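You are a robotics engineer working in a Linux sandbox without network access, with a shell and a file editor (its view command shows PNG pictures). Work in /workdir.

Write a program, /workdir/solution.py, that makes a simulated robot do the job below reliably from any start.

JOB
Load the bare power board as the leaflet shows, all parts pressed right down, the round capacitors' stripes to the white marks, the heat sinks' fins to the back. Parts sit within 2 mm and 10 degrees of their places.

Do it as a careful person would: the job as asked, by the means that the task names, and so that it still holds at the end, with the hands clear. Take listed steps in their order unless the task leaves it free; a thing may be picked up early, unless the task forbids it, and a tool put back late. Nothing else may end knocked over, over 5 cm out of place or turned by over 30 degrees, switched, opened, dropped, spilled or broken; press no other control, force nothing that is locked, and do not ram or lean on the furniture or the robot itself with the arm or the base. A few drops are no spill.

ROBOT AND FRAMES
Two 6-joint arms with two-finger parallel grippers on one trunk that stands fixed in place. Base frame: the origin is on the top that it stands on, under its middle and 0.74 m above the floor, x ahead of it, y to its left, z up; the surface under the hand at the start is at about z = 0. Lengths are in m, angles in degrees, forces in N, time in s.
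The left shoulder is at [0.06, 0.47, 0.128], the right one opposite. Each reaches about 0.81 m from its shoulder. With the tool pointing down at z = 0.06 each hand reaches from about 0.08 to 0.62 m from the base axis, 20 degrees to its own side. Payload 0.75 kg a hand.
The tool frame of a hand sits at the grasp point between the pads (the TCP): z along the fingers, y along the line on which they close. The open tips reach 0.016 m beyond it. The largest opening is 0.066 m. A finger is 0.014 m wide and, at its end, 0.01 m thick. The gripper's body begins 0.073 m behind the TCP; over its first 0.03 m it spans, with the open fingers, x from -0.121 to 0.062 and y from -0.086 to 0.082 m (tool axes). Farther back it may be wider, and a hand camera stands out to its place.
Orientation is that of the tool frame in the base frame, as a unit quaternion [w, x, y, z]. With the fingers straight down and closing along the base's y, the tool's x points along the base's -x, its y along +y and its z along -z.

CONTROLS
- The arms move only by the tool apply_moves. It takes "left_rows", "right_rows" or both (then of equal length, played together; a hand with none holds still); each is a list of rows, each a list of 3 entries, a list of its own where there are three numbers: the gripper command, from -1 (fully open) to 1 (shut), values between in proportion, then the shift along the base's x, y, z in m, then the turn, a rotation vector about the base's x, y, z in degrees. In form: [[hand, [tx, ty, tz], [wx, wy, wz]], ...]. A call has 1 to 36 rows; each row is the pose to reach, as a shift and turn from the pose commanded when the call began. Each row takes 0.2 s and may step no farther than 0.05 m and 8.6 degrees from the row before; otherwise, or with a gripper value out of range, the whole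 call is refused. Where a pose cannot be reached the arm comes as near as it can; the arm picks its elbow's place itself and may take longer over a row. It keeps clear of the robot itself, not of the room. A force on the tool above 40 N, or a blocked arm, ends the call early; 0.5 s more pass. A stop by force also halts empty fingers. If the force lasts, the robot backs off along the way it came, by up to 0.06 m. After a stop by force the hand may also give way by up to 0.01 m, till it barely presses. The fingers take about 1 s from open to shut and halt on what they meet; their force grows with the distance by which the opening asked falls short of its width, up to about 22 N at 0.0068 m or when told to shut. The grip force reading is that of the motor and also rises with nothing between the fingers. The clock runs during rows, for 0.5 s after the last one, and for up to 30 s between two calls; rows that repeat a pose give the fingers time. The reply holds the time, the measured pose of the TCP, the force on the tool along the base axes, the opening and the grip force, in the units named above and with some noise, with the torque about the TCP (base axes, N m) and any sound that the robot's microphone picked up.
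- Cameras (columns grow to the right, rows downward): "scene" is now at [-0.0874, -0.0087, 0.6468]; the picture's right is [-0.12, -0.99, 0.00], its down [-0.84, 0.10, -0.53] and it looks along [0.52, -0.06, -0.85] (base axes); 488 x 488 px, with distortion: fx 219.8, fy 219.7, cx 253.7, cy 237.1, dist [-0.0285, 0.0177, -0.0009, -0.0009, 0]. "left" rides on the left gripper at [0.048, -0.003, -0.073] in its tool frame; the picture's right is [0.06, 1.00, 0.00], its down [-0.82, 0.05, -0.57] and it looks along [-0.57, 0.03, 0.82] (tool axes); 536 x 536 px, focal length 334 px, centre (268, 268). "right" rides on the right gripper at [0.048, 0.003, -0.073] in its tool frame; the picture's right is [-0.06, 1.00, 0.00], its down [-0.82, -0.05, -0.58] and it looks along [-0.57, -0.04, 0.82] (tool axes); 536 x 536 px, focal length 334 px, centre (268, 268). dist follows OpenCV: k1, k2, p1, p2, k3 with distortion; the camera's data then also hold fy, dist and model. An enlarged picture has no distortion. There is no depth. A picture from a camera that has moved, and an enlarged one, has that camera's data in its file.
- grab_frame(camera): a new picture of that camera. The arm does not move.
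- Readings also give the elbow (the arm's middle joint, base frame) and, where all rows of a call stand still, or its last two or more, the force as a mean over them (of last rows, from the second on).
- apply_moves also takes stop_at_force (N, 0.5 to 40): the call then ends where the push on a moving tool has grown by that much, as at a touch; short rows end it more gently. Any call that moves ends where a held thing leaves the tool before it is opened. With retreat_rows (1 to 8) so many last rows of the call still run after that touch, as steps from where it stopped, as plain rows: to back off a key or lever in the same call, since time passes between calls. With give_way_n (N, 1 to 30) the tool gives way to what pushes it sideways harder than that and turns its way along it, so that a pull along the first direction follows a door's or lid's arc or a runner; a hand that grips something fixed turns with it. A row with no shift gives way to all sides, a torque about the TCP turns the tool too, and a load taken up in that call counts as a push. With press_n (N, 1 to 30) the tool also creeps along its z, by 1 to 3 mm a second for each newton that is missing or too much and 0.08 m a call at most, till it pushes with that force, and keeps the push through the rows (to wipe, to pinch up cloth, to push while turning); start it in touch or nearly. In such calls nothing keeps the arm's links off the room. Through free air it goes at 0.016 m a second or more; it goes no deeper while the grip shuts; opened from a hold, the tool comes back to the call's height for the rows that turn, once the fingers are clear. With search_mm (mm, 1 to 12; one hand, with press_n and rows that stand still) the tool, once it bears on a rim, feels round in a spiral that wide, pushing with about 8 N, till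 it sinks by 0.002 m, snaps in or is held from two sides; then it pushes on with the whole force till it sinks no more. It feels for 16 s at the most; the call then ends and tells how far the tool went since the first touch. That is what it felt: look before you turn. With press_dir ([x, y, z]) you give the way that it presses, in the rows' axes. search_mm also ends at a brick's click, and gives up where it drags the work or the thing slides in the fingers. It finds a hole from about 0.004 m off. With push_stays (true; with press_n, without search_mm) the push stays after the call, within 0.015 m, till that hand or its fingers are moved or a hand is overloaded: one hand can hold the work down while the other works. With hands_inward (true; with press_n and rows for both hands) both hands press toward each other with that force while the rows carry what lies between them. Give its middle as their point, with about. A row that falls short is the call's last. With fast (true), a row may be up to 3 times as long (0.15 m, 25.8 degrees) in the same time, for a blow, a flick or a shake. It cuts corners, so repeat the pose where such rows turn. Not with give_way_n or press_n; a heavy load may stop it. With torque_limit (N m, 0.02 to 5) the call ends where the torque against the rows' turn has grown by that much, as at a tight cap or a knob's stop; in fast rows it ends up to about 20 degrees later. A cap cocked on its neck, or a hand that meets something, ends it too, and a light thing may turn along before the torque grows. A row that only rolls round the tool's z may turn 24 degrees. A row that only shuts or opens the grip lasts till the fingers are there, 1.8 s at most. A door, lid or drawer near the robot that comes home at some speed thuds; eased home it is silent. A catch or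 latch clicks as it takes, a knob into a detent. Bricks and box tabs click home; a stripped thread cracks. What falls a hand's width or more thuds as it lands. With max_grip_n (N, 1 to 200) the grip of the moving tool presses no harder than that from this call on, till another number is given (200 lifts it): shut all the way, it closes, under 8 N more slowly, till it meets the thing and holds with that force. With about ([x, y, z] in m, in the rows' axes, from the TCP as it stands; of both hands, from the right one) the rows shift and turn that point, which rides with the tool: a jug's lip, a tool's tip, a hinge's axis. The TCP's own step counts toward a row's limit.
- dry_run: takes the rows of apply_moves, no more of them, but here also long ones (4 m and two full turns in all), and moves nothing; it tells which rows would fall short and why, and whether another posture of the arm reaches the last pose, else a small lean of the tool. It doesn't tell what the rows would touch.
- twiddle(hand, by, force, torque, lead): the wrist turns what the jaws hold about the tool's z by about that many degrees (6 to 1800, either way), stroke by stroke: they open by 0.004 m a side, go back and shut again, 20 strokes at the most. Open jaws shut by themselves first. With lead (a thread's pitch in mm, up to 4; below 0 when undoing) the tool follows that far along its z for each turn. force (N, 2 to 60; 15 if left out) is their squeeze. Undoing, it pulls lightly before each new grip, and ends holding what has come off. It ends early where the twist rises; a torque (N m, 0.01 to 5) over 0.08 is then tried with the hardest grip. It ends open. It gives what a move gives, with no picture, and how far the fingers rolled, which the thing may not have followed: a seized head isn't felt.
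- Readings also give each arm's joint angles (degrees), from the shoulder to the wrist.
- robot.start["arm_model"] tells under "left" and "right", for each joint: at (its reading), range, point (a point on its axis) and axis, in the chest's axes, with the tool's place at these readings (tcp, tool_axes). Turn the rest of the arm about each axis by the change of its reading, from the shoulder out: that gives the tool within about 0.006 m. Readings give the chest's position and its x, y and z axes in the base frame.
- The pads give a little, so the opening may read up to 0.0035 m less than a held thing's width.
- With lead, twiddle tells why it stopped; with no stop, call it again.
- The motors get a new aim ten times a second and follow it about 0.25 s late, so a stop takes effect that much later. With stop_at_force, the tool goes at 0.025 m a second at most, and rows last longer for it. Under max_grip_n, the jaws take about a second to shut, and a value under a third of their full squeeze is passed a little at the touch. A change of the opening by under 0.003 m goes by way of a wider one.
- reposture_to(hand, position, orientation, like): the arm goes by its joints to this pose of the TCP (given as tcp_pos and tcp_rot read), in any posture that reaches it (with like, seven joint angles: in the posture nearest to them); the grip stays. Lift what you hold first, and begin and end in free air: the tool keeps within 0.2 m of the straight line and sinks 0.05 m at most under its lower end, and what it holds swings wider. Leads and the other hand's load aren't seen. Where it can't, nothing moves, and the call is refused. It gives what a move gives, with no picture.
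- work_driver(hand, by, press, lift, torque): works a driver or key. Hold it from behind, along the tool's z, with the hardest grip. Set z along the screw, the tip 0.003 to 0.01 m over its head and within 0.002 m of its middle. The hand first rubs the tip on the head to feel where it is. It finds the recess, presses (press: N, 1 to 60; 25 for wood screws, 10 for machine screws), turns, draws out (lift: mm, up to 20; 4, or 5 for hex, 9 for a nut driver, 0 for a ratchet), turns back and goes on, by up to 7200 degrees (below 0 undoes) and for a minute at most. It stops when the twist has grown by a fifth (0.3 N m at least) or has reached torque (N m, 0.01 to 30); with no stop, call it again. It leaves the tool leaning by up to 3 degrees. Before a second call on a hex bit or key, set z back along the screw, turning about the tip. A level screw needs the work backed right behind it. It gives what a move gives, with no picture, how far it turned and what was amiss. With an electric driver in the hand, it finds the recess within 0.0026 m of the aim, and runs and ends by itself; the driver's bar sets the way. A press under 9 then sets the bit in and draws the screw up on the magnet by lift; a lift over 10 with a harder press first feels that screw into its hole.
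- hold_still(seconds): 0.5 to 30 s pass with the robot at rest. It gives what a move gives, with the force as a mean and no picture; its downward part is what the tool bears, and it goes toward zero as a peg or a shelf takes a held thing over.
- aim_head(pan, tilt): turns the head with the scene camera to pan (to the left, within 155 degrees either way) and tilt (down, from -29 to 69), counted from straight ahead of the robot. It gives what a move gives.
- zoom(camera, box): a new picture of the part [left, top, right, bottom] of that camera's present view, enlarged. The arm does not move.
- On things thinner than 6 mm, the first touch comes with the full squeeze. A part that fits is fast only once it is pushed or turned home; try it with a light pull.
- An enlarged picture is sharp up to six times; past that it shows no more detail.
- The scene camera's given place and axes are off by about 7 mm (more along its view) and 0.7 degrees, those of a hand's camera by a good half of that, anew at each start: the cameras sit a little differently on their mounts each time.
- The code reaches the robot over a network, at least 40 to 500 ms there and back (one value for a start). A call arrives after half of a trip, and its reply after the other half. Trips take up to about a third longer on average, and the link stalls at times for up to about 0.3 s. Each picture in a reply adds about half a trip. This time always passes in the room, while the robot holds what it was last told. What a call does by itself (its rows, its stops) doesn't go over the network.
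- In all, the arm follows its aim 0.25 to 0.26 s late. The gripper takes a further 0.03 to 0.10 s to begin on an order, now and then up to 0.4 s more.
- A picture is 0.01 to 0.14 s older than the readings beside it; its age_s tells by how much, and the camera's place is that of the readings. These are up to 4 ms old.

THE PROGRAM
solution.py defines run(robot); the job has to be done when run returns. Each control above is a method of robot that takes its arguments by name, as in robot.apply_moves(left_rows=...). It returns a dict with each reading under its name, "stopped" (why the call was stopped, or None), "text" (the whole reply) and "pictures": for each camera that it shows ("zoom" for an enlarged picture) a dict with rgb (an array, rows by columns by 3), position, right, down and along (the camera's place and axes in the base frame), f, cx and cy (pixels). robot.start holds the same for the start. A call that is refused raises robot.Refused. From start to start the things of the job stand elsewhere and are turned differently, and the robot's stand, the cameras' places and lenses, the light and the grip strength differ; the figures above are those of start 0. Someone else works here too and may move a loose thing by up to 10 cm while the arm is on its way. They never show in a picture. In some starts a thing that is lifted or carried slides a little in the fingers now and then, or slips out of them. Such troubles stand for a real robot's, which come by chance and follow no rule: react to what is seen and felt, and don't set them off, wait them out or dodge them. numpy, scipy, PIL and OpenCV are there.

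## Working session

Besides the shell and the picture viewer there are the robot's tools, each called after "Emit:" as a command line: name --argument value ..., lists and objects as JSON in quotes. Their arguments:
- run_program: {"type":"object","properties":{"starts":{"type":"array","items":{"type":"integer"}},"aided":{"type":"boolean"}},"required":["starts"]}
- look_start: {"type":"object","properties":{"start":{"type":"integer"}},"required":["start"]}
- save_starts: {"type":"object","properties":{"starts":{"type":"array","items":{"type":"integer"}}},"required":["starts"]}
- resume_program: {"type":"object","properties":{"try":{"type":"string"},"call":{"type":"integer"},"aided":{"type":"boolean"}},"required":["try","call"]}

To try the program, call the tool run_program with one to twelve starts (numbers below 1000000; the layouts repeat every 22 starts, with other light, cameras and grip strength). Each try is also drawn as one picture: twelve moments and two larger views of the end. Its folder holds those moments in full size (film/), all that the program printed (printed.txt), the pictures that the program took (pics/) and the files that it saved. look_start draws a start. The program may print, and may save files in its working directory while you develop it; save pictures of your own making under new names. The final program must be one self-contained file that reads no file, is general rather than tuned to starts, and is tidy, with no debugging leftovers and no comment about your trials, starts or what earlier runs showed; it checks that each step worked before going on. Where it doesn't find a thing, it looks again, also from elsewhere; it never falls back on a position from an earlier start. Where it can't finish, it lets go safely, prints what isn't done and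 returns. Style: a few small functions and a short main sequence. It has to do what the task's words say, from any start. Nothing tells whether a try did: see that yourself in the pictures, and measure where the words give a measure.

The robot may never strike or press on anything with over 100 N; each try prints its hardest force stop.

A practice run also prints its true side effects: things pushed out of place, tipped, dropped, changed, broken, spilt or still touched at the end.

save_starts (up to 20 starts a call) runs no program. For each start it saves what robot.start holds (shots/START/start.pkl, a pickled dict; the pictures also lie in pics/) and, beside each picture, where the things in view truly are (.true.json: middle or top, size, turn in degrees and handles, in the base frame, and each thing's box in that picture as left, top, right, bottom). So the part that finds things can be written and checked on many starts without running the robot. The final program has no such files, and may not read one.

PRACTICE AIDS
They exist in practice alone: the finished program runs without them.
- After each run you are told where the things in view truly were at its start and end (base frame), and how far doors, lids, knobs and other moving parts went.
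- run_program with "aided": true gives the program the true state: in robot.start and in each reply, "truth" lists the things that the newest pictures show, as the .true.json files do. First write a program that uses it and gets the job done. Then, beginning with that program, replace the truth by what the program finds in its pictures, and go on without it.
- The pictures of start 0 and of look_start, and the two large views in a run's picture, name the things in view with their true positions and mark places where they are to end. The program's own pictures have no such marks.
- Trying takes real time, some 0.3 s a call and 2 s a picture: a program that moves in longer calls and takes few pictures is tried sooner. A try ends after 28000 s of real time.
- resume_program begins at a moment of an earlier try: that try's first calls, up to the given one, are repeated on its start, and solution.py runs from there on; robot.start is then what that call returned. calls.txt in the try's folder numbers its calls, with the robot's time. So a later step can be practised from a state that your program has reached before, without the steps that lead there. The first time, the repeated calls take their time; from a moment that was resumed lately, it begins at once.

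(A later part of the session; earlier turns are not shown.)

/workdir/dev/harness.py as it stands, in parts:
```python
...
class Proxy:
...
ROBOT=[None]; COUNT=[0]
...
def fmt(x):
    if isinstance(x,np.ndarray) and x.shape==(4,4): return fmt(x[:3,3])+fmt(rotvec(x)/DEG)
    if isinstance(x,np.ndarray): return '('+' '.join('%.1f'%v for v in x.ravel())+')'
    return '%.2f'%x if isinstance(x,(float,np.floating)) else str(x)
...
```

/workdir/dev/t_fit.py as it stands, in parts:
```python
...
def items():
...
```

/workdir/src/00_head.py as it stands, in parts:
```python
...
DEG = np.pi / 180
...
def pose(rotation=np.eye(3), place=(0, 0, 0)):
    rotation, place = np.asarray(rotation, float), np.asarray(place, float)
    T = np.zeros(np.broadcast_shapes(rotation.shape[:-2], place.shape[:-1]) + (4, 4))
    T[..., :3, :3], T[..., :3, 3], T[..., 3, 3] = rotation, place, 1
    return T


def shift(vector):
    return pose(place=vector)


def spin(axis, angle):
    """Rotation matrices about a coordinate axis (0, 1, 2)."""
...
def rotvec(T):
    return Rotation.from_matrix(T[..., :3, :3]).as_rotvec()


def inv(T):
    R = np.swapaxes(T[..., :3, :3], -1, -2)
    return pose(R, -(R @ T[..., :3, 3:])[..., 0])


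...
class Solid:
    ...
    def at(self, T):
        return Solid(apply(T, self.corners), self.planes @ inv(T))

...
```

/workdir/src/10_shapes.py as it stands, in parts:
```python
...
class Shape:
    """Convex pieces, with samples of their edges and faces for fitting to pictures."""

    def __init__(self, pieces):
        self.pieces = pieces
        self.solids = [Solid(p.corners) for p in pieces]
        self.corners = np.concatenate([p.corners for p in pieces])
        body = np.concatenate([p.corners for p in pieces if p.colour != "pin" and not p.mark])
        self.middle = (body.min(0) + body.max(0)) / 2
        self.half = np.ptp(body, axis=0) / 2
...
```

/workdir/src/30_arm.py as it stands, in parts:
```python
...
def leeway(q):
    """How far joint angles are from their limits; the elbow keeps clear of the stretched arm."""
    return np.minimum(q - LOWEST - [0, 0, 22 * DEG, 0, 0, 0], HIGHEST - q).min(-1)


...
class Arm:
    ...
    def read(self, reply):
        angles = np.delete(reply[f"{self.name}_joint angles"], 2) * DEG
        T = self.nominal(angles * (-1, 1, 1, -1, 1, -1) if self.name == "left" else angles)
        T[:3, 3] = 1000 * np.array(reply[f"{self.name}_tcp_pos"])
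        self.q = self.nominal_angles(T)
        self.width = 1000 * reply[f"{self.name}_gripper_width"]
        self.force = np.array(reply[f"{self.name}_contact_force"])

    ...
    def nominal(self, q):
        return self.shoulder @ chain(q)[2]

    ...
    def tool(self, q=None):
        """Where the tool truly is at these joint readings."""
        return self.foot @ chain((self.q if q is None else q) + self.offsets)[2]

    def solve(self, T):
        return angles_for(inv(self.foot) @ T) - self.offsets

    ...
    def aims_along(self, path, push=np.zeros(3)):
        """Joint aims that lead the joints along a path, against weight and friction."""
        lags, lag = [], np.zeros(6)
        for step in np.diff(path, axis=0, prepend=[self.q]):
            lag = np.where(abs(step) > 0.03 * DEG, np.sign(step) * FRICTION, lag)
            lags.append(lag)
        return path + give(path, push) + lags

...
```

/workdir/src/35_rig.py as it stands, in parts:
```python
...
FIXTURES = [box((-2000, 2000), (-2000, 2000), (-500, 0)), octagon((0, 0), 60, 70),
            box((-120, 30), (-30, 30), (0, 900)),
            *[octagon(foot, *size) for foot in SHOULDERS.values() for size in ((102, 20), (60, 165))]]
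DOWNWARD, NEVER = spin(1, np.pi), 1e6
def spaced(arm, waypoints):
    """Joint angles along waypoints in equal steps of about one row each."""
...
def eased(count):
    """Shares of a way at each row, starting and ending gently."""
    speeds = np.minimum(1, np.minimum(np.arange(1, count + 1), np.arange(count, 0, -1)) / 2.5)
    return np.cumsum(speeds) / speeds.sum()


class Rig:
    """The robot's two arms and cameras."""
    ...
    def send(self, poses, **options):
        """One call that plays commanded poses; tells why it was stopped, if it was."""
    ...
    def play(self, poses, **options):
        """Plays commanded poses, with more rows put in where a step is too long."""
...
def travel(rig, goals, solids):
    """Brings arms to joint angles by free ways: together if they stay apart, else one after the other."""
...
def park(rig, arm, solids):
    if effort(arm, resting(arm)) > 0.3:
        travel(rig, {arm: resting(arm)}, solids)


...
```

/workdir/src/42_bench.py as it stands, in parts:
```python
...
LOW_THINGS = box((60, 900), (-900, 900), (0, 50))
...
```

```bash
cd /workdir; cat src/60_skills.py src/70_seat.py src/90_main.py
```

```text
# ---------------------------------------------------------------- handling a part

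class Lost(Trouble):
    """A part is not where it was thought to be."""

    def __init__(self, part, how):
        super().__init__(f"the {part.name} {how}")
        self.place = part.middle


def close_view(rig, bench, arm, part, unlike=None):
    """An enlarged picture of a part from a free line of sight, well apart from another one if given."""
    solids = bench.solids(part)
    corners = apply(part.pose, part.shape.hull.corners)
    corners = corners[corners[:, 2] > part.middle[2]]
    sights = [s for s in downward_sights(48) if unlike is None or s @ unlike < np.cos(38 * DEG)]
    hidden = np.array([blocked(corners, part.middle - 150 * s, solids, 2).mean() for s in sights])
    visit(rig, arm, part.middle, (130, 175), np.array(sights)[hidden <= np.median(hidden)], bench.no_go)
    view = rig.look(arm, part.middle, 2 * part.shape.radius + 36)
    view.screens += [p.solid for p in bench.seated] + [s.at(bench.board) for s in HOLDER[1:]]
    return view


def examine(rig, bench, part):
    """Measures a loose part's pose from two sides."""
    arm, shape = nearest_arm(rig, part.middle), part.shape
    first = close_view(rig, bench, arm, part)
    part.pose = locate(shape, [first], part.middle, 14, [part.pose]).pose
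    second = close_view(rig, bench, arm, part, unit(part.middle - first.eye))
    views, line = [first, second], unit(part.middle - first.eye)
    fit = locate(shape, views, part.middle, 8, [shift(along * line) @ part.pose for along in (-6, -3, 0, 3, 6)])
    note("examine", part, fit, views)
    if not convincing(fit, part.name):
        bench.loose.remove(part)
        bench.mistakes.append(part.middle)
        raise Lost(part, "is not where it was seen")
    part.pose = fit.pose
    if part.name == "fuse":
        part.pose = part.pose @ levelling(part)


def seen_again(rig, arm, part):
    """The pose of a part that is already known well, as this arm's camera sees it now."""
    view = rig.look(arm, part.middle, 2 * part.shape.radius + 20)
    aside = facing(unit(part.middle - view.eye))[:, :2].T
    starts = [shift(move) @ part.pose for move in (0 * Z, *(3 * aside), *(-3 * aside))]
    fit = best_fit(part.shape, starts, [view], stiffness=trust(1.5, 1.5))
    note("again", part, fit, [view])
    return fit


def inspect(rig, arm):
    """Measures how the load lies between the fingers."""
    load = arm.load
    view = rig.look(arm, apply(arm.tool(), load.middle), 2 * load.shape.radius + 14).moved(inv(arm.tool()))
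    starts = [turn(angle * DEG * Y, PAD) @ load.pose for angle in (0, -12, 12)]
    fit = best_fit(load.shape, starts, [view], stiffness=trust((4, 10, 4), (3, 0.7, 3)))
    note("inspect", load, fit, [view])
    load.pose = fit.pose


def reach(rig, arm, goal, opening):
    """Slides the fingers round a part; goal() gives the tool's pose."""
    arm.opening = min(opening, WIDEST)
    rig.step(arm, goal() @ shift(-18 * Z))
    rig.settle(arm, goal() @ shift(-14 * Z), 1.3, 2)
    rig.settle(arm, goal(), 1.0, 3)


def pinch(rig, arm, name, goal, hold):
    """Shuts the fingers on a part and gives it as a load, squared up between them."""
    rig.grip(arm, 0)
    note("pinch", name, arm.width, hold.widths[0], inv(arm.tool()) @ goal)
    if not max(hold.widths[0] - 5, 1.2) < arm.width < hold.spans[0] + 2:
        raise Trouble(f"the fingers missed the {name}")
    slip = inv(arm.tool()) @ goal
    slip = shift((apply(slip, PAD) - PAD) * (1, 0, 1)) @ turn(rotvec(slip) * Y, PAD)
    return Part(name, slip @ inv(hold.poses[0]))


def pick(rig, bench, part, arm, hold):
    slack = picking_costs(bench, arm, hold, part)[1][0]
    arm.opening = WIDEST
    bring(rig, arm, arm.solve(part.pose @ hold.poses[0] @ shift(-STANDOFF * Z)), bench.no_go)
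    fit = seen_again(rig, arm, part)
    if fit.share < 0.4:
        raise Trouble(f"the {part.name} has moved")
    part.pose, goal = fit.pose, fit.pose @ hold.poses[0]
    reach(rig, arm, lambda: goal, hold.spans[0] + 2 * slack)
    arm.load = pinch(rig, arm, part.name, goal, hold)
    bench.loose.remove(part)
    rig.step(arm, shift(STANDOFF * Z) @ arm.tool())
    inspect(rig, arm)


def carried(arm):
    """An arm's load as it lies in the room."""
    return Part(arm.load.name, arm.tool() @ arm.load.pose)


def hand_over(rig, bench, giver, hold, meeting):
    taker = rig.other(giver)
    taker.opening = min(hold.spans[0] + 24, WIDEST)
    travel(rig, dict(zip((giver, taker), meeting)), bench.no_go)
    rig.grip(giver, 0)
    inspect(rig, giver)
    correction = seen_again(rig, taker, carried(giver)).pose @ inv(carried(giver).pose)

    def goal():
        return correction @ carried(giver).pose @ hold.poses[0]

    reach(rig, taker, goal, hold.spans[0] + 7)
    taker.load = pinch(rig, taker, giver.load.name, goal(), hold)
    let_go(rig, giver, present_hold(giver).spans[0] + 6)
    inspect(rig, taker)


def set_down(rig, bench, arm):
    """Lays the load on a free piece of foam, in the hand's handiest attitude."""
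    load, hold = arm.load, present_hold(arm)
    spots = np.concatenate([grid(foam.corners.mean(0), 30, 3, FOAM_TOP).reshape(-1, 3) for foam in bench.foams])
    room = clearance(spots, [part.solid for part in bench.loose], 70)
    options = []
    for (spot, free), heading in product(zip(spots, room), np.arange(8) * np.pi / 4):
        T = pose(spin(2, heading) @ DOWNWARD) @ load.pose
        T = shift(spot - apply(T, load.shape.middle)) @ laid_flat(load.shape, T)
        lowest = np.r_[apply(T, load.shape.corners), apply(T @ inv(load.pose), hand_points(arm.gap))][:, 2].min()
        T = shift((FOAM_TOP + 1 - lowest) * Z) @ T
        q = arm.solve(T @ inv(load.pose))
        options.append((strain(q) + effort(arm, q) / 5 - free / 10, T))
    T = min(options, key=lambda option: option[0])[1]
    bring(rig, arm, arm.solve(shift(STANDOFF * Z) @ T @ inv(load.pose)), bench.no_go)
    rig.step(arm, T @ inv(load.pose))
    bench.loose.append(carried(arm))
    let_go(rig, arm, hold.spans[0] + 10)


def let_go(rig, arm, opening):
    arm.load = None
    rig.grip(arm, opening)
    rig.step(arm, arm.tool() @ shift(-STANDOFF * Z))
# ---------------------------------------------------------------- seating a part

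ENTRY = {"fuse": 6.0, "fuse cover": 10.0}


def check_board(rig, bench, arm):
    """Refits the board's pose as this arm's camera sees it now."""
    view = rig.look(arm)
    view.screens += [part.solid for part in bench.seated + ([carried(arm)] if arm.load else [])]
    fit = fit_print(bench.board, view, (2.5, 2, 1.5, 1, 1), trust((0.1, 0.1, 0.3), (1, 1, 0.4)))
    note("print", fit.score, fit.share, inv(bench.board) @ fit.pose)
    if fit.score > 20:
        bench.board = board_pose(*fit.pose[:2, 3], heading_of(fit.pose))


def feel_round(rig, arm, T, radius, push):
    """Slides the load in a spiral about a pose while pushing down, so that it drops in where it fits."""
    share = np.sqrt(np.linspace(0, 1, int(radius ** 2 * 3) + 10))
    moves = radius * share[:, None] * spin(2, share * radius * 2 * np.pi / 1.1)[:, :, 0]
    rig.play({arm: arm.nominal(arm.aims_along(arm.solve(shift(moves) @ T), -push * Z))})


def insert(rig, bench, arm, slot):
    """Guides the load into its slot, presses it home and lets go."""
    twin = twins(arm.load.shape)[seating_costs(bench, arm, present_hold(arm), slot)[:, 0].argmin()]
    entry = ENTRY.get(slot.name, PIN)

    def above(height):
        return shift(height * Z) @ bench.seat(slot) @ twin @ inv(arm.load.pose)

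    def height():
        return apply(inv(bench.seat(slot)), carried(arm).pose[:3, 3])[2]

    bring(rig, arm, arm.solve(above(48)), bench.no_go)
    check_board(rig, bench, arm)
    inspect(rig, arm)
    for radius in (2.0, 3.0, 3.5):
        rig.step(arm, above(entry + 5))
        rig.settle(arm, above(entry + 1.5), (0.5, 0.5, 1.3), 5)
        note("above", inv(bench.seat(slot) @ twin) @ carried(arm).pose)
        rig.step(arm, above(entry - 1), -8 * Z)
        note("down", inv(bench.seat(slot) @ twin) @ carried(arm).pose, arm.force)
        if height() > entry - 3:
            feel_round(rig, arm, above(height()), radius, 7)
            note("felt", inv(bench.seat(slot) @ twin) @ carried(arm).pose, arm.force)
        if height() > entry - 3:
            rig.step(arm, arm.tool(), -15 * Z)
            note("pushed", inv(bench.seat(slot) @ twin) @ carried(arm).pose, arm.force)
        inspect(rig, arm)
        if height() < entry - 3:
            break
    else:
        raise Trouble(f"the {slot.name} did not go in")
    rig.step(arm, above(-1), -24 * Z)
    note("home", inv(bench.seat(slot) @ twin) @ carried(arm).pose, arm.force, arm.width)
    inspect(rig, arm)
    part = carried(arm)
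    let_go(rig, arm, present_hold(arm).spans[0] + 5)
    note("seated", inv(bench.seat(slot) @ twin) @ seen_again(rig, arm, part).pose)
    bench.filled.append(slot)
# ---------------------------------------------------------------- the job

def fetch(rig, bench, ways, near):
    """Finds a part for the slot and picks it up; gives the arm that holds it."""
    name = ways.slot.name
    search(rig, bench, [name], near, True)
    parts = [part for part in bench.loose if part.name == name]
    if not parts:
        bench.mistakes = []
        raise Trouble(f"no {name} was found")
    part = min(parts, key=lambda part: plan_pick(rig, bench, part, ways)[0]) if len(parts) > 1 else parts[0]
    examine(rig, bench, part)
    cost, arm, hold = plan_pick(rig, bench, part, ways)
    if arm is None:
        raise Unreachable(f"there is no room to grasp the {name}")
    note("pick", name, cost, arm.name, part.pose[2, :3], hold.poses[0][:3, 1], hold.poses[0][:3, 2], apply(hold.poses[0], PAD))
    pick(rig, bench, part, arm, hold)
    return arm


def fill(rig, bench, slot, near):
    """One try at getting a part into a slot."""
    ways = Ways(rig, bench, slot)
    arm = next((arm for arm in rig.arms if arm.load), None) or fetch(rig, bench, ways, near)
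    for _ in range(3):
        plan = plan_handover(rig, bench, arm, ways)
        if plan is None:
            break
        note("pass", plan[0].costs[0], plan[0].poses[0][:3, 1], plan[0].poses[0][:3, 2], apply(plan[0].poses[0], PAD), plan[1][0] / DEG, plan[1][1] / DEG)
        hand_over(rig, bench, arm, *plan)
        arm = rig.other(arm)
    insert(rig, bench, arm, slot)


def recover(rig, bench, trouble):
    """Frees the hands after a step has failed; gives the place at which to look first."""
    place = getattr(trouble, "place", bench.board[:3, 3])
    for arm in sorted(rig.arms, key=lambda arm: arm.load is not None):
        if arm.load and arm.width < 2:
            place, arm.load = carried(arm).middle, None
        if not arm.load and arm.opening < 1:
            rig.grip(arm, arm.width + 8)
        if clearance(arm.points(arm.q), bench.no_go + rig.other(arm).solids()).min() < 10:
            rig.step(arm, arm.tool() @ shift(-STANDOFF * Z))
    for arm in rig.arms:
        if arm.load and isinstance(trouble, Unreachable):
            set_down(rig, bench, arm)
    return place


def prepare(rig):
    bench = Bench(calibrate(rig))
    measure_furniture(rig, bench)
    search(rig, bench, [slot.name for slot in SLOTS], bench.board[:3, 3], False)
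    return bench


def load_board(rig, bench, slots=SLOTS):
    for slot in slots:
        near = bench.board[:3, 3]
        for _ in range(4):
            note("checkpoint", rig, bench)
            try:
                fill(rig, bench, slot, near)
                break
            except Trouble as trouble:
                print(trouble)
                near = recover(rig, bench, trouble)
        else:
            print("not done:", slot)


def run(robot):
    rig = Rig(robot)
    load_board(rig, prepare(rig))
```

```bash
cd /workdir; cat dev/harness.py dev/lib.py dev/build.py dev/exp4.py dev/mont.py; ls runs | tail -20
```

```text
# ---- dev harness
import pickle, time as _time, os, traceback
np.set_printoptions(precision=2, suppress=True, linewidth=170)
class Proxy:
    def __init__(s, robot): s._r=robot; s.n=0; s.t=robot.start.get("time",0); s.last=None; s.Refused=robot.Refused; s.start=robot.start
    def __getattr__(s, name):
        f=getattr(s._r,name)
        def g(**k):
            if os.path.exists('/workdir/STOP') or os.path.exists('STOP'): raise SystemExit('stopped by hand')
            r=f(**k); s.n+=1; s.t=r.get("time",s.t); s.last=r; return r
        return g
def arm_state(a):
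    d=dict(a.__dict__); d['load']=None if a.load is None else (a.load.name,a.load.pose); return d
def restore_rig(robot, states):
    rig=Rig.__new__(Rig); rig.robot=robot; rig.heard=''; rig.arms=[]
    for d in states:
        a=Arm.__new__(Arm); a.__dict__.update(d); rig.arms.append(a)
        if a.load: a.load=Part(*a.load)
    return rig
def pk(v): return (v.rgb, v.focal, v.centre, v.camera, [(s.corners, s.planes) for s in v.screens])
ROBOT=[None]; COUNT=[0]
def overlay(view,items,text=''):
    im=view.rgb[...,::-1].copy()
    for shape,T in items:
        p,t,w=shown_edges(shape,T,view)
        for q,ww in zip(view.project(apply(T,p)),w):
            cv2.circle(im,(int(q[0]*16),int(q[1]*16)),16,(0,255,0) if ww>0.45 else (255,0,255),-1,cv2.LINE_AA,4)
    cv2.putText(im,text,(5,22),0,0.7,(0,0,255),2)
    return im
def fmt(x):
    if isinstance(x,np.ndarray) and x.shape==(4,4): return fmt(x[:3,3])+fmt(rotvec(x)/DEG)
    if isinstance(x,np.ndarray): return '('+' '.join('%.1f'%v for v in x.ravel())+')'
    return '%.2f'%x if isinstance(x,(float,np.floating)) else str(x)
def note(kind,*a):
    r=ROBOT[0]; head='%d %.0f %s'%(r.n,r.t,kind) if r else kind
    if kind=='checkpoint':
        rig,b=a; d=dict(board=b.board,mat=b.mat,lshift=b.leaflet.corners[:,1].mean()-b.mat[1,3],filled=[SLOTS.index(s) for s in b.filled],loose=[(p.name,p.pose) for p in b.loose],mistakes=b.mistakes)
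        os.makedirs('ck',exist_ok=True); pickle.dump((d,[arm_state(x) for x in rig.arms]),open('ck/%d.pkl'%r.n,'wb')); print(head,'==== filled',len(b.filled),'loose',len(b.loose),'cpu %.0f'%_time.process_time(),flush=True)
    elif len(a)==3 and isinstance(a[1],Fit):
        part,fit,views=a; d=fit.pose@inv(part.pose)
        print(head,part.name,'%.0f %.2f'%fit[:2],'at',fmt(apply(fit.pose,part.shape.middle)),'moved',fmt(apply(d,part.middle)-part.middle),fmt(rotvec(d)/DEG),flush=True)
        os.makedirs('dbg',exist_ok=True)
        for k,v in enumerate(views):
            COUNT[0]+=1; name='dbg/%04d_%s'%(COUNT[0],kind)
            cv2.imwrite(name+'.jpg',overlay(v,[(part.shape,fit.pose)],'%d %s %.0f %.2f'%(r.n if r else 0,kind,*fit[:2])))
            pickle.dump((getattr(part,'name',''),part.pose,fit.pose,(cv2.imencode('.jpg',v.rgb,[1,97])[1],)+pk(v)[1:]),open(name+'.pkl','wb'))
    else: print(head,*map(fmt,a),flush=True)
def start_from(robot,path):
    robot=ROBOT[0]=Proxy(robot); board,st=pickle.load(open(path,'rb')); rig=restore_rig(robot,st)
    for a in rig.arms: a.checks=np.full(6,4.)
    return rig,Bench(board)
def bench_from(d):
    b=Bench(d['board']); b.furnish(d['mat'][:2,3],d['lshift']); b.filled=[SLOTS[i] for i in d['filled']]; b.loose=[Part(*p) for p in d['loose']]; b.mistakes=d['mistakes']; return b
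def resume_from(robot,run,n):
    robot=ROBOT[0]=Proxy(robot); robot.n=n; d,st=pickle.load(open(glob.glob(f'/workdir/runs/{run}*/ck/{n}.pkl')[0],'rb'))
    return restore_rig(robot,st),bench_from(d)
import glob
if 'run' in globals():
    _run=run
    def run(robot):
        ROBOT[0]=Proxy(robot); _run(ROBOT[0])

START=int(os.getcwd().split('start')[-1]) if 'start' in os.getcwd() else None
import glob,os
os.environ.setdefault('OPENBLAS_NUM_THREADS','1')
for _f in sorted(glob.glob('/workdir/src/*.py')):
    exec(compile(open(_f).read(),_f,'exec'),globals())
import pickle,time,sys,json
np.set_printoptions(precision=2,suppress=True,linewidth=170)
from mont import mont
def draw(view,items,text=''):
    im=view.rgb[...,::-1].copy()
    for shape,T in items:
        p,t,w=shown_edges(shape,T,view)
        for q,ww in zip(view.project(apply(T,p)),w):
            cv2.circle(im,(int(q[0]*16),int(q[1]*16)),16,(0,255,0) if ww>0.45 else (255,0,255),-1,cv2.LINE_AA,4)
    cv2.putText(im,text,(5,22),0,0.7,(0,0,255),2)
    return im
def rawview(p):
    return View(p['rgb'],p['f'],(p['cx']-.5,p['cy']-.5),pose(cv2.Rodrigues(cv2.Rodrigues(np.stack([p['right'],p['down'],p['along']],1))[0])[0],p['position']*1e3))
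def unpack(t): return View(t[0],t[1],t[2],t[3],[Solid(*s) for s in t[4]])
def truth(s):
    T=[]
    for f in glob.glob(f'/workdir/shots/{s%22}/pics/*.true.json'):
        d=json.load(open(f)); d=d if isinstance(d,list) else d.get('things',d)
        for t in d:
            if not any(u['name']==t['name'] and u['centre']==t['centre'] for u in T): T.append(t)
    return [dict(t,name=t['name'].replace('ceramic ',''),c=np.array(t['centre'])*1e3) for t in T]
def load_dbg(f):
    name,T0,T1,t=pickle.load(open(f,'rb'))
    v=unpack((cv2.imdecode(t[0],1),)+tuple(t[1:])); return name,T0,T1,v
def frames_of(run,rig,lo=2,hi=26):
    fs=[f for f in sorted(glob.glob(f'/workdir/runs/{run}/pics/*.json')) if 'zoom' not in f and 'scene' not in f][lo:hi]
    V=[]
    for f in fs:
        j=json.load(open(f)); arm=rig.arms['right' in f]
        given=camera_pose({k:np.array(v) for k,v in j.items()})
        q=arm.nominal_angles(given@inv(arm.given_mount))
        V.append(View(cv2.imread(f[:-4]+'png')[...,::-1].copy(),j['f'],(267.5,267.5),arm.tool(q)@arm.mount,[s.at(arm.tool(q)) for s in fingers(66)]))
    return V
def state_of(run,ck=None):
    ck=ck or min(int(os.path.basename(f)[:-4]) for f in glob.glob(f'/workdir/runs/{run}/ck/*.pkl'))
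    d,st=pickle.load(open(f'/workdir/runs/{run}/ck/{ck}.pkl','rb'))
    class R: start={}; Refused=None
    return restore_rig(R,st),bench_from(d)
_r=globals().pop('run',None); exec(open('/workdir/dev/harness.py').read()); run=_r
def wire(im,view,solid,col=(0,255,0)):
    from scipy.spatial import ConvexHull
    h=ConvexHull(solid.corners)
    for f,nb in enumerate(h.neighbors):
        for c,o in enumerate(nb):
            if o>f and h.equations[f,:3]@h.equations[o,:3]<.999:
                a,b=view.project(solid.corners[np.delete(h.simplices[f],c)]); cv2.line(im,tuple((a*16).astype(int)),tuple((b*16).astype(int)),col,1,cv2.LINE_AA,4)
import glob,sys,re
fs=sorted(glob.glob('/workdir/src/*.py'))
txt='\n\n'.join(open(f).read() for f in fs)
if len(sys.argv)==1: txt=re.sub(r'(?m)^ *note\(.*\n','',txt)
for extra in sys.argv[1:]: txt+='\n\n'+open(extra).read()
compile(txt,'solution.py','exec')
open('/workdir/solution.py','w').write(txt); print(len(txt.splitlines()),'lines')
PLAN={0:[0,1,2,3],3:[4,5,6,8],6:[9,10,13,14],12:[15,17,0,1]}
def run(robot):
    robot=ROBOT[0]=Proxy(robot); rig=Rig(robot); bench=prepare(rig)
    print('known',sorted(Counter(p.name for p in bench.loose).items()))
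    load_board(rig,bench,[SLOTS[i] for i in PLAN[START]])
    note('checkpoint',rig,bench)
    print('\n'*30)
import cv2,sys,numpy as np,glob
def mont(ims,cols,out,size=None):
    ims=[cv2.imread(i) if isinstance(i,str) else i for i in ims]
    if size: ims=[cv2.resize(i,(size,size),interpolation=cv2.INTER_AREA if i.shape[0]>size else cv2.INTER_CUBIC) for i in ims]
    while len(ims)%cols: ims.append(np.zeros_like(ims[0]))
    cv2.imwrite(out,np.vstack([np.hstack(ims[i:i+cols]) for i in range(0,len(ims),cols)]))
if __name__=='__main__':
    mont(sys.argv[4:],int(sys.argv[2]),sys.argv[1],int(sys.argv[3]))
008_start1
008_start16
008_start8
009_start1
009_start8
010_start0
010_start12
010_start13
010_start18
010_start3
010_start6
010_start7
010_start9
011_start0
012_start0
013_start0
014_start0
014_start12
014_start3
014_start6
```

```bash
cd /workdir; ls runs/014_start6 runs/014_start6/film; cat runs/014_start6/printed.txt | head -150
```

```text
runs/014_start6:
calls.txt
ck
dbg
film
film.png
pics
printed.txt
solution.py

runs/014_start6/film:
00_0s.png
01_47s.png
02_101s.png
03_132s.png
04_199s.png
05_294s.png
06_446s.png
07_627s.png
08_882s.png
09_1048s.png
10_1231s.png
11_1379s.png
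32 69 calibrated (0.2 0.1 0.1 0.2 0.1 0.1 0.1 0.2 0.2 0.2 0.3 0.1 0.1 0.2) (345.6 -189.6 37.5)(-0.0 -0.0 -90.4) (0.4 0.2 0.0 -0.8 -0.2 -0.5 -0.5 0.2 -0.0 0.4 0.2 -2.0 0.0 -0.8 0.0 0.1 0.3 0.5) (-0.3 0.4 0.9 -0.1 0.4 -0.3 0.5 0.5 0.3 0.6 -0.3 -0.1 -0.2 -1.9 -0.0 -0.1 -0.3 0.4)
38 78 furniture (347.6 -186.6) -3
41 81 spot fuse cover 83 0.78 at (150.3 -103.1 11.8) moved (-0.0 0.0 0.0) (-0.0 -0.0 -0.0)
42 81 spot ring choke 51 0.61 at (179.0 -367.6 10.6) moved (0.0 -0.0 0.0) (-0.0 -0.0 -0.0)
43 81 spot output capacitor 75 0.83 at (223.9 -352.2 14.5) moved (0.0 -0.0 0.0) (0.0 0.0 -0.0)
44 81 spot fuse 7 0.60 at (111.4 -237.4 12.3) moved (0.0 0.0 -0.0) (-0.0 -0.0 0.0)
45 81 spot fuse 2 0.42 at (217.2 -134.6 12.5) moved (0.0 0.0 0.0) (-0.0 -0.0 -0.0)
46 81 spot fuse 6 0.58 at (212.2 -160.1 13.4) moved (0.0 0.0 -0.0) (0.0 0.0 0.0)
49 122 spot mains capacitor 66 0.79 at (449.0 -343.9 14.1) moved (-0.0 -0.0 0.0) (-0.0 -0.0 0.0)
50 122 spot bridge rectifier 55 0.83 at (499.0 -105.0 7.5) moved (-0.0 -0.0 -0.0) (0.0 0.0 0.0)
51 122 spot standby transformer 90 0.74 at (483.8 -288.3 21.7) moved (-0.0 0.0 -0.0) (0.0 -0.0 -0.0)
52 122 spot relay 61 0.83 at (474.0 -169.4 13.7) moved (-0.0 -0.0 -0.0) (0.0 0.0 0.0)
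53 122 spot heat sink 8 0.44 at (349.5 -364.9 11.3) moved (-0.0 -0.0 0.0) (-0.0 -0.0 -0.0)
58 152 spot heat sink 47 0.56 at (444.6 109.7 22.3) moved (-0.0 0.0 0.0) (0.0 0.0 0.0)
61 164 spot mains capacitor 65 0.73 at (198.7 -451.1 11.8) moved (0.0 -0.0 -0.0) (-0.0 -0.0 0.0)
62 164 spot heat sink 100 0.62 at (187.8 -590.8 15.2) moved (0.0 -0.0 0.0) (-0.0 -0.0 0.0)
63 164 spot output capacitor 39 0.71 at (341.4 -578.2 22.4) moved (0.0 0.0 -0.0) (-0.0 0.0 0.0)
64 164 spot output header 47 0.75 at (297.3 -625.1 13.4) moved (0.0 0.0 -0.0) (0.0 -0.0 0.0)
67 187 spot main transformer 121 0.71 at (147.4 103.0 16.7) moved (0.0 -0.0 -0.0) (-0.0 0.0 0.0)
68 187 spot reservoir capacitor 50 0.78 at (145.9 172.9 8.7) moved (0.0 0.0 -0.0) (0.0 -0.0 -0.0)
69 187 spot reservoir capacitor 101 0.86 at (149.5 18.0 10.2) moved (0.0 -0.0 0.0) (-0.0 -0.0 0.0)
70 187 spot output capacitor 52 0.78 at (350.3 111.9 20.4) moved (-0.0 0.0 -0.0) (0.0 -0.0 0.0)
80 224 spot heat sink 2 0.36 at (723.1 30.5 10.5) moved (0.0 0.0 0.0) (0.0 -0.0 0.0)
85 235 spot ring choke 31 0.61 at (-116.4 -195.0 13.1) moved (-0.0 0.0 -0.0) (-0.0 0.0 -0.0)
86 235 spot output header 27 0.51 at (250.5 -223.2 12.2) moved (-0.0 0.0 -0.0) (-0.0 0.0 -0.0)
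91 255 spot bridge rectifier 13 0.56 at (270.0 -620.2 12.4) moved (-0.0 -0.0 0.0) (0.0 -0.0 0.0)
96 266 spot heat sink 22 0.46 at (198.0 205.4 17.7) moved (-0.0 0.0 0.0) (-0.0 -0.0 -0.0)
101 277 spot bridge rectifier 1 0.45 at (184.7 90.9 11.4) moved (0.0 -0.0 -0.0) (0.0 0.0 0.0)
106 288 spot output header 5 0.39 at (198.8 234.4 7.9) moved (0.0 -0.0 -0.0) (-0.0 0.0 0.0)
108 288 spot mains capacitor 11 0.32 at (156.2 321.1 11.8) moved (-0.0 -0.0 -0.0) (-0.0 -0.0 -0.0)
113 317 spot mains header 27 0.63 at (-90.9 -339.9 19.6) moved (-0.0 -0.0 0.0) (0.0 -0.0 -0.0)
118 330 spot mains header 12 0.46 at (-140.2 -304.8 13.1) moved (0.0 0.0 0.0) (-0.0 -0.0 -0.0)
119 330 spot mains header 14 0.52 at (-141.4 -215.6 18.2) moved (0.0 0.0 -0.0) (-0.0 0.0 0.0)
120 330 spot ring choke 33 0.56 at (-133.9 -359.7 20.5) moved (0.0 -0.0 -0.0) (-0.0 0.0 0.0)
121 330 spot ring choke 13 0.55 at (-126.3 -280.3 6.9) moved (-0.0 -0.0 -0.0) (0.0 0.0 0.0)
122 330 spot mains header 9 0.44 at (-204.0 -350.6 21.7) moved (0.0 0.0 0.0) (-0.0 -0.0 -0.0)
123 330 spot output header 25 0.56 at (-146.9 -169.7 13.7) moved (0.0 0.0 -0.0) (-0.0 0.0 0.0)
124 330 spot ring choke 13 0.49 at (-191.0 -380.7 18.4) moved (0.0 -0.0 -0.0) (-0.0 0.0 0.0)
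128 394 spot bridge rectifier 11 0.58 at (240.2 -8.9 11.2) moved (-0.0 0.0 -0.0) (0.0 0.0 0.0)
136 414 spot line choke 80 0.76 at (549.1 252.7 14.0) moved (-0.0 -0.0 -0.0) (0.0 0.0 -0.0)
138 414 spot mains header 56 0.77 at (403.3 285.4 6.3) moved (-0.0 0.0 -0.0) (-0.0 -0.0 0.0)
143 446 spot mains header 11 0.51 at (-170.6 93.8 16.6) moved (-0.0 0.0 0.0) (0.0 0.0 -0.0)
146 458 spot ring choke 23 0.47 at (-161.8 -381.3 6.4) moved (0.0 -0.0 -0.0) (-0.0 -0.0 0.0)
147 458 spot mains header 14 0.48 at (-221.0 -367.8 24.0) moved (0.0 0.0 -0.0) (0.0 0.0 0.0)
148 458 spot ring choke 25 0.49 at (-152.3 -381.9 13.6) moved (0.0 -0.0 -0.0) (-0.0 -0.0 0.0)
155 486 spot ring choke 15 0.42 at (-212.7 111.3 9.8) moved (0.0 -0.0 0.0) (-0.0 0.0 -0.0)
161 499 spot mains capacitor 5 0.38 at (223.0 443.4 3.1) moved (-0.0 0.0 0.0) (-0.0 -0.0 0.0)
162 499 spot mains capacitor 10 0.39 at (267.9 474.6 22.2) moved (0.0 -0.0 -0.0) (-0.0 0.0 0.0)
164 499 spot mains capacitor 12 0.36 at (234.9 508.4 7.7) moved (0.0 0.0 0.0) (-0.0 -0.0 -0.0)
165 499 spot output capacitor 4 0.33 at (434.4 351.1 23.1) moved (0.0 0.0 0.0) (0.0 0.0 0.0)
166 499 spot fuse 2 0.49 at (486.0 224.7 0.6) moved (0.0 -0.0 -0.0) (-0.0 0.0 -0.0)
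175 554 spot bridge rectifier 18 0.57 at (345.4 -613.3 12.4) moved (-0.0 0.0 -0.0) (0.0 0.0 0.0)
180 562 spot fuse 1 0.49 at (544.5 366.6 5.2) moved (0.0 -0.0 0.0) (-0.0 0.0 -0.0)
182 562 spot bridge rectifier 15 0.71 at (528.9 422.8 19.1) moved (0.0 -0.0 -0.0) (-0.0 -0.0 0.0)
186 562 spot fuse 4 0.58 at (540.5 364.1 12.5) moved (0.0 -0.0 -0.0) (0.0 0.0 0.0)
189 600 spot mains header 10 0.50 at (-148.3 -510.6 12.5) moved (-0.0 -0.0 -0.0) (-0.0 0.0 0.0)
190 600 spot ring choke 16 0.40 at (-137.7 -539.6 18.8) moved (0.0 -0.0 -0.0) (0.0 0.0 0.0)
191 600 spot ring choke 27 0.52 at (-136.9 -539.8 21.4) moved (0.0 -0.0 -0.0) (-0.0 0.0 0.0)
192 600 spot ring choke 22 0.49 at (-193.5 -548.9 21.4) moved (0.0 0.0 -0.0) (-0.0 -0.0 -0.0)
197 643 spot mains header 14 0.51 at (-94.3 366.9 10.7) moved (-0.0 -0.0 -0.0) (0.0 -0.0 0.0)
198 643 spot ring choke 17 0.51 at (-92.8 397.2 16.2) moved (-0.0 -0.0 -0.0) (0.0 0.0 -0.0)
200 643 spot bridge rectifier 9 0.56 at (-101.7 332.5 20.2) moved (0.0 -0.0 -0.0) (-0.0 -0.0 -0.0)
201 643 spot mains capacitor 4 0.34 at (250.5 401.6 9.9) moved (0.0 0.0 0.0) (0.0 0.0 0.0)
203 643 spot mains capacitor 4 0.34 at (251.2 402.9 6.9) moved (0.0 0.0 0.0) (-0.0 -0.0 0.0)
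209 711 spot mains capacitor 20 0.55 at (296.6 469.0 17.1) moved (-0.0 0.0 0.0) (0.0 0.0 0.0)
223 788 spot mains capacitor 8 0.42 at (217.0 421.5 15.2) moved (-0.0 -0.0 -0.0) (-0.0 -0.0 -0.0)
224 788 spot bridge rectifier 12 0.66 at (-109.5 346.1 19.4) moved (-0.0 0.0 0.0) (-0.0 0.0 0.0)
225 788 spot mains capacitor 2 0.26 at (127.3 369.6 11.8) moved (-0.0 -0.0 -0.0) (-0.0 0.0 -0.0)
229 827 spot mains capacitor 1 0.33 at (176.5 416.0 15.8) moved (-0.0 0.0 0.0) (0.0 -0.0 -0.0)
232 846 spot ring choke 18 0.52 at (-146.6 412.7 16.7) moved (0.0 0.0 0.0) (-0.0 -0.0 -0.0)
233 846 spot ring choke 18 0.51 at (-153.1 372.3 12.7) moved (-0.0 -0.0 -0.0) (-0.0 0.0 -0.0)
235 846 spot ring choke 21 0.53 at (-154.8 345.2 18.1) moved (0.0 0.0 -0.0) (-0.0 0.0 0.0)
236 846 spot output header 11 0.45 at (-127.6 379.2 17.8) moved (-0.0 0.0 0.0) (-0.0 0.0 -0.0)
237 846 spot heat sink 20 0.48 at (-104.0 321.7 17.8) moved (-0.0 0.0 0.0) (-0.0 0.0 0.0)
240 915 spot mains capacitor 9 0.41 at (213.0 417.0 9.7) moved (-0.0 -0.0 -0.0) (-0.0 0.0 -0.0)
241 915 spot fuse 2 0.42 at (200.0 512.6 10.8) moved (0.0 0.0 0.0) (-0.0 -0.0 -0.0)
242 915 spot mains capacitor 1 0.29 at (138.5 331.4 10.4) moved (-0.0 0.0 0.0) (-0.0 0.0 -0.0)
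245 948 spot ring choke 15 0.49 at (-139.6 421.0 17.5) moved (-0.0 -0.0 -0.0) (-0.0 0.0 -0.0)
246 948 spot heat sink 17 0.59 at (-150.2 361.8 20.5) moved (-0.0 0.0 0.0) (0.0 -0.0 -0.0)
254 974 spot fuse 1 0.52 at (540.1 387.0 12.5) moved (-0.0 0.0 0.0) (0.0 0.0 0.0)
255 974 spot mains capacitor 4 0.33 at (302.9 421.3 8.8) moved (-0.0 0.0 -0.0) (0.0 0.0 0.0)
259 974 spot bridge rectifier 1 0.42 at (569.4 616.6 11.4) moved (0.0 0.0 0.0) (-0.0 0.0 -0.0)
262 1034 spot bridge rectifier 10 0.73 at (-194.8 322.8 20.5) moved (0.0 -0.0 -0.0) (-0.0 0.0 -0.0)
263 1034 spot ring choke 13 0.47 at (-156.5 422.5 14.6) moved (-0.0 -0.0 -0.0) (0.0 0.0 0.0)
264 1034 spot ring choke 13 0.46 at (-229.6 452.9 25.4) moved (-0.0 0.0 0.0) (-0.0 -0.0 -0.0)
265 1034 spot output header 18 0.47 at (-230.8 320.4 21.4) moved (0.0 -0.0 -0.0) (0.0 -0.0 -0.0)
266 1034 spot ring choke 7 0.43 at (-162.2 370.8 17.6) moved (0.0 -0.0 -0.0) (0.0 -0.0 -0.0)
267 1034 spot heat sink 16 0.47 at (-211.1 410.7 0.3) moved (0.0 -0.0 -0.0) (-0.0 -0.0 -0.0)
269 1034 spot output header 10 0.45 at (-132.2 404.9 18.0) moved (-0.0 0.0 0.0) (-0.0 0.0 -0.0)
270 1034 spot output header 26 0.57 at (-76.6 400.9 8.9) moved (0.0 -0.0 -0.0) (0.0 -0.0 -0.0)
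273 1118 spot mains capacitor 8 0.31 at (162.8 323.4 13.6) moved (0.0 -0.0 0.0) (0.0 -0.0 0.0)
274 1118 spot bridge rectifier 18 0.60 at (215.1 717.3 19.2) moved (0.0 -0.0 -0.0) (0.0 0.0 0.0)
275 1118 spot output header 47 0.65 at (304.7 716.3 22.8) moved (-0.0 0.0 0.0) (-0.0 0.0 0.0)
278 1141 spot mains capacitor 0 0.24 at (299.6 425.7 17.6) moved (-0.0 -0.0 -0.0) (-0.0 -0.0 -0.0)
281 1152 spot mains capacitor 2 0.37 at (202.0 454.8 10.2) moved (-0.0 -0.0 -0.0) (-0.0 -0.0 -0.0)
282 1152 spot bridge rectifier 20 0.65 at (187.3 727.3 18.0) moved (0.0 -0.0 -0.0) (0.0 0.0 0.0)
285 1169 spot bridge rectifier 2 0.43 at (723.6 -793.6 11.2) moved (-0.0 -0.0 -0.0) (-0.0 0.0 -0.0)
286 1169 spot bridge rectifier 25 0.68 at (703.5 -986.3 8.0) moved (-0.0 -0.0 -0.0) (0.0 -0.0 0.0)
known [('bridge rectifier', 2), ('fuse', 1), ('fuse cover', 1), ('heat sink', 3), ('line choke', 1), ('main transformer', 1), ('mains capacitor', 2), ('mains header', 2), ('output capacitor', 3), ('output header', 5), ('relay', 1), ('reservoir capacitor', 2), ('ring choke', 7), ('standby transformer', 1)]
286 1169 checkpoint ==== filled 0 loose 32 cpu 962
290 1186 examine line choke 156 0.78 at (549.5 252.5 13.5) moved (-0.2 0.0 0.3) (-179.8 7.3 1.1)
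290 1186 pick line choke 6.28 left (-1.0 0.0 -0.0) (0.0 1.0 0.0) (1.0 0.0 0.3) (1.1 -0.0 12.8)
292 1192 again line choke 84 0.79 at (549.4 252.8 13.6) moved (-0.0 0.2 0.1) (-0.1 0.3 0.2)
296 1197 pinch line choke 15.60 17.00 (1.5 0.4 -0.4)(-0.3 0.4 0.1)
298 1198 inspect line choke 76 0.82 at (3.9 0.4 11.3) moved (-1.1 0.4 0.3) (0.1 0.2 0.0)
298 1198 pass 5.14 (1.0 -0.0 0.0) (-0.0 -0.0 -1.0) (-0.0 0.0 18.0) (-31.9 24.0 96.5 -47.4 100.1 110.7) (79.1 24.8 77.5 -29.7 33.1 -20.6)
301 1208 inspect line choke 71 0.79 at (4.0 0.5 11.1) moved (0.2 0.0 -0.2) (-0.0 -0.3 -0.2)
302 1208 again line choke 61 0.72 at (265.0 163.1 128.3) moved (-0.7 0.2 0.2) (-0.3 0.2 0.5)
309 1215 pinch line choke 24.70 26.00 (1.7 1.0 4.4)(-0.2 0.2 -0.4)
312 1218 inspect line choke 79 0.74 at (4.5 0.6 22.4) moved (-0.7 0.6 0.0) (-2.3 0.1 0.0)
314 1223 print 329.65 0.96 (0.0 -0.4 0.0)(-0.0 0.1 0.0)
315 1223 inspect line choke 78 0.74 at (4.1 0.6 23.0) moved (-0.3 0.0 0.6) (0.0 1.0 -0.1)
321 1229 above (-0.1 -1.1 6.1)(-0.1 -0.1 0.0)
322 1230 down (-0.0 -0.0 1.0)(0.0 -0.2 0.0) (2.6 3.3 4.4)
323 1230 inspect line choke 72 0.73 at (4.3 0.6 23.2) moved (0.1 -0.0 0.3) (0.0 1.5 -0.3)
324 1231 home (0.1 -0.1 -1.1)(0.4 -0.2 0.2) (5.3 7.6 11.4) 24.70
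325 1231 inspect line choke 76 0.75 at (4.3 0.6 23.1) moved (0.1 0.0 -0.1) (-0.2 0.9 0.1)
328 1234 again line choke 78 0.72 at (315.9 -91.8 49.7) moved (0.1 -0.3 0.3) (-0.1 0.2 -0.1)
328 1234 seated (-0.3 0.3 -0.3)(1.5 -0.3 0.1)
328 1234 checkpoint ==== filled 1 loose 31 cpu 969
332 1244 examine output capacitor 106 0.80 at (342.8 -572.5 28.4) moved (-0.3 1.3 1.2) (-0.6 0.2 -0.4)
332 1244 pick output capacitor 2.33 right (0.0 -0.0 1.0) (-0.9 -0.3 0.0) (-0.0 0.0 -1.0) (0.0 0.0 12.0)
334 1249 again output capacitor 67 0.89 at (342.9 -572.5 27.9) moved (0.2 0.1 -0.5) (0.5 -0.3 0.1)
340 1256 pinch output capacitor 14.90 15.93 (0.0 0.3 -0.7)(-0.1 0.4 0.4)
342 1257 inspect output capacitor 59 0.86 at (2.6 0.2 12.1) moved (-0.9 0.2 0.8) (-0.1 0.1 -0.6)
344 1261 print 236.48 0.91 (0.0 0.0 0.0)(-0.0 0.0 -0.0)
345 1261 inspect output capacitor 59 0.86 at (2.7 0.3 12.1) moved (0.0 0.0 0.0) (-0.1 0.0 -0.3)
351 1267 above (-0.3 1.0 6.3)(0.1 0.3 0.0)
352 1268 down (-0.2 0.4 0.2)(-0.2 0.0 0.0) (3.7 2.8 4.7)
353 1268 inspect output capacitor 62 0.89 at (2.7 0.3 12.0) moved (0.1 0.0 -0.1) (0.0 -0.2 0.0)
354 1269 home (-0.4 0.4 -1.9)(0.2 0.1 -0.1) (2.2 1.5 23.7) 14.90
355 1269 inspect output capacitor 63 0.89 at (2.7 0.3 11.7) moved (-0.0 -0.0 -0.3) (0.0 0.2 -0.0)
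358 1272 again output capacitor 70 0.90 at (362.0 -250.0 49.4) moved (-0.1 -0.1 0.5) (0.0 0.1 -0.0)
358 1272 seated (0.2 0.1 -0.6)(-0.1 0.1 0.0)
358 1272 checkpoint ==== filled 2 loose 30 cpu 977
362 1280 examine standby transformer 142 0.66 at (483.9 -288.5 21.8) moved (0.9 0.1 -1.0) (0.4 2.5 0.2)
362 1280 pick standby transformer 1.26 right (-0.0 0.0 1.0) (-0.0 -1.0 0.0) (-0.0 0.0 -1.0) (0.0 0.0 10.5)
365 1292 again standby transformer 89 0.77 at (484.2 -288.5 22.7) moved (0.2 0.0 0.9) (0.0 -0.1 -0.1)
372 1299 pinch standby transformer 17.10 17.60 (-0.8 0.1 1.3)(-0.0 -0.1 -0.3)
374 1301 inspect standby transformer 79 0.76 at (1.2 0.3 13.9) moved (-1.4 0.3 -0.3) (0.2 0.1 -0.0)
376 1304 print 272.82 0.92 (0.2 0.0 -0.0)(-0.0 0.0 -0.0)
377 1304 inspect standby transformer 68 0.71 at (1.5 0.4 13.4) moved (0.3 0.0 -0.6) (0.2 -2.1 0.1)
383 1310 above (0.2 0.3 6.4)(-0.1 0.1 -0.2)
384 1311 down (-0.4 -0.9 1.9)(-0.4 -0.1 -0.0) (2.2 3.4 4.4)
385 1311 inspect standby transformer 72 0.75 at (1.5 0.4 13.5) moved (-0.1 -0.0 0.2) (0.0 -0.0 0.0)
386 1312 home (-0.3 -1.3 0.4)(-0.2 0.1 0.1) (0.7 1.5 26.5) 17.10
387 1312 inspect standby transformer 70 0.75 at (1.3 0.4 13.4) moved (-0.2 0.0 -0.1) (0.1 -1.4 -0.1)
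390 1315 again standby transformer 99 0.81 at (276.0 -234.9 49.0) moved (0.2 -0.3 0.7) (-0.1 -0.3 -0.1)
390 1315 seated (0.2 0.0 1.5)(0.1 1.5 0.0)
390 1315 checkpoint ==== filled 3 loose 29 cpu 983
```

View /workdir/start0/pics/000_scene.png

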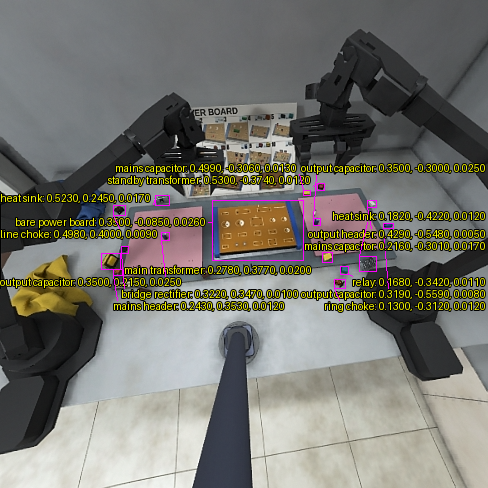

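```bash
cd /workdir; cat > dev/exp5.py <<'EOF'
def rows_for(arm,Ts):
    return [[-1.0, ((T[:3, 3] - arm.aim[:3, 3]) / 1000).tolist(), (rotvec(T @ inv(arm.aim)) / DEG).tolist()] for T in Ts]
def run(robot):
    robot=ROBOT[0]=Proxy(robot); rig=Rig(robot); arm=rig.arms[1]
    log=open('log.txt','w')
    def P(*a): print(*a,file=log,flush=True)
    solids = FIXTURES + [LOW_THINGS.at(shift(25 * Z))]
    park(rig,rig.arms[0],solids)
    sh=arm.shoulder[:3,3]*(1,1,0); out=[]
    def T_of(r,z,lean,yaw,az=20): return shift(sh)@pose(spin(2,az*DEG))@pose(spin(1,lean*DEG)@spin(2,yaw*DEG)@DOWNWARD,(r,0,z))
    for yaw in (0,45,90,135,-90):
        q=arm.solve(T_of(300,140,0,yaw)); travel(rig,{arm:q},solids)
        for lean in (0,15,30,42):
            for z in (25,80,170):
                rs=np.arange(300,50,-10); Ts=[T_of(r,z,lean,yaw) for r in rs]
                try:
                    r=robot.dry_run(right_rows=rows_for(arm,Ts))
                    P(yaw,lean,z,'leeway',np.round(leeway(arm.solve(np.array(Ts)))/DEG).astype(int).tolist(),{k:v for k,v in r.items() if k not in('pictures',)})
                except robot.Refused as e: P(yaw,lean,z,'refused',e)
    q=arm.solve(T_of(300,140,0,0)); travel(rig,{arm:q},solids)
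    P('aim',fmt(arm.aim),'tool',fmt(arm.tool()))
    rig.heard=''
    Ts=[T_of(r,140,0,0) for r in np.arange(280,90,-20)]
    P(rig.send({arm:Ts}), rig.heard); P('aim',fmt(arm.aim),'tool',fmt(arm.tool())); P(robot.last.keys())
    rig.heard=''
    P(rig.send({arm:Ts[::-1]}), rig.heard); P('aim',fmt(arm.aim),'tool',fmt(arm.tool()))
    for T in (T_of(330,160,0,0),T_of(400,120,10,30)):
        t0=robot.t
        quat=Rotation.from_matrix(T[:3,:3]).as_quat()[[3,0,1,2]]
        r=robot.reposture_to(hand='right',position=(T[:3,3]/1000).tolist(),orientation=quat.tolist())
        arm.read(r); arm.aim=T; P('reposture',robot.t-t0,r['text'],'T',fmt(T),'tool',fmt(arm.tool()))
        for U in (T_of(360,200,0,0),T_of(420,140,0,0),T_of(330,140,0,30)):
            g=arm.solve(U); arm.checks[:]=1e9; a0=arm.aim; 
            ways={arm: spaced(arm,[g])}; fine,length=ways[arm]; shares=eased(int(length[-1]+2.5))
            path = np.stack([np.interp(shares * length[-1], length, column) for column in fine.T], 1)
            rig.play({arm:arm.nominal(arm.aims_along(path))}); P('   resid',fmt((arm.q-g)/DEG*10))
EOF
python3 dev/build.py dev/harness.py dev/exp5.py
```

```text
2071 lines
```

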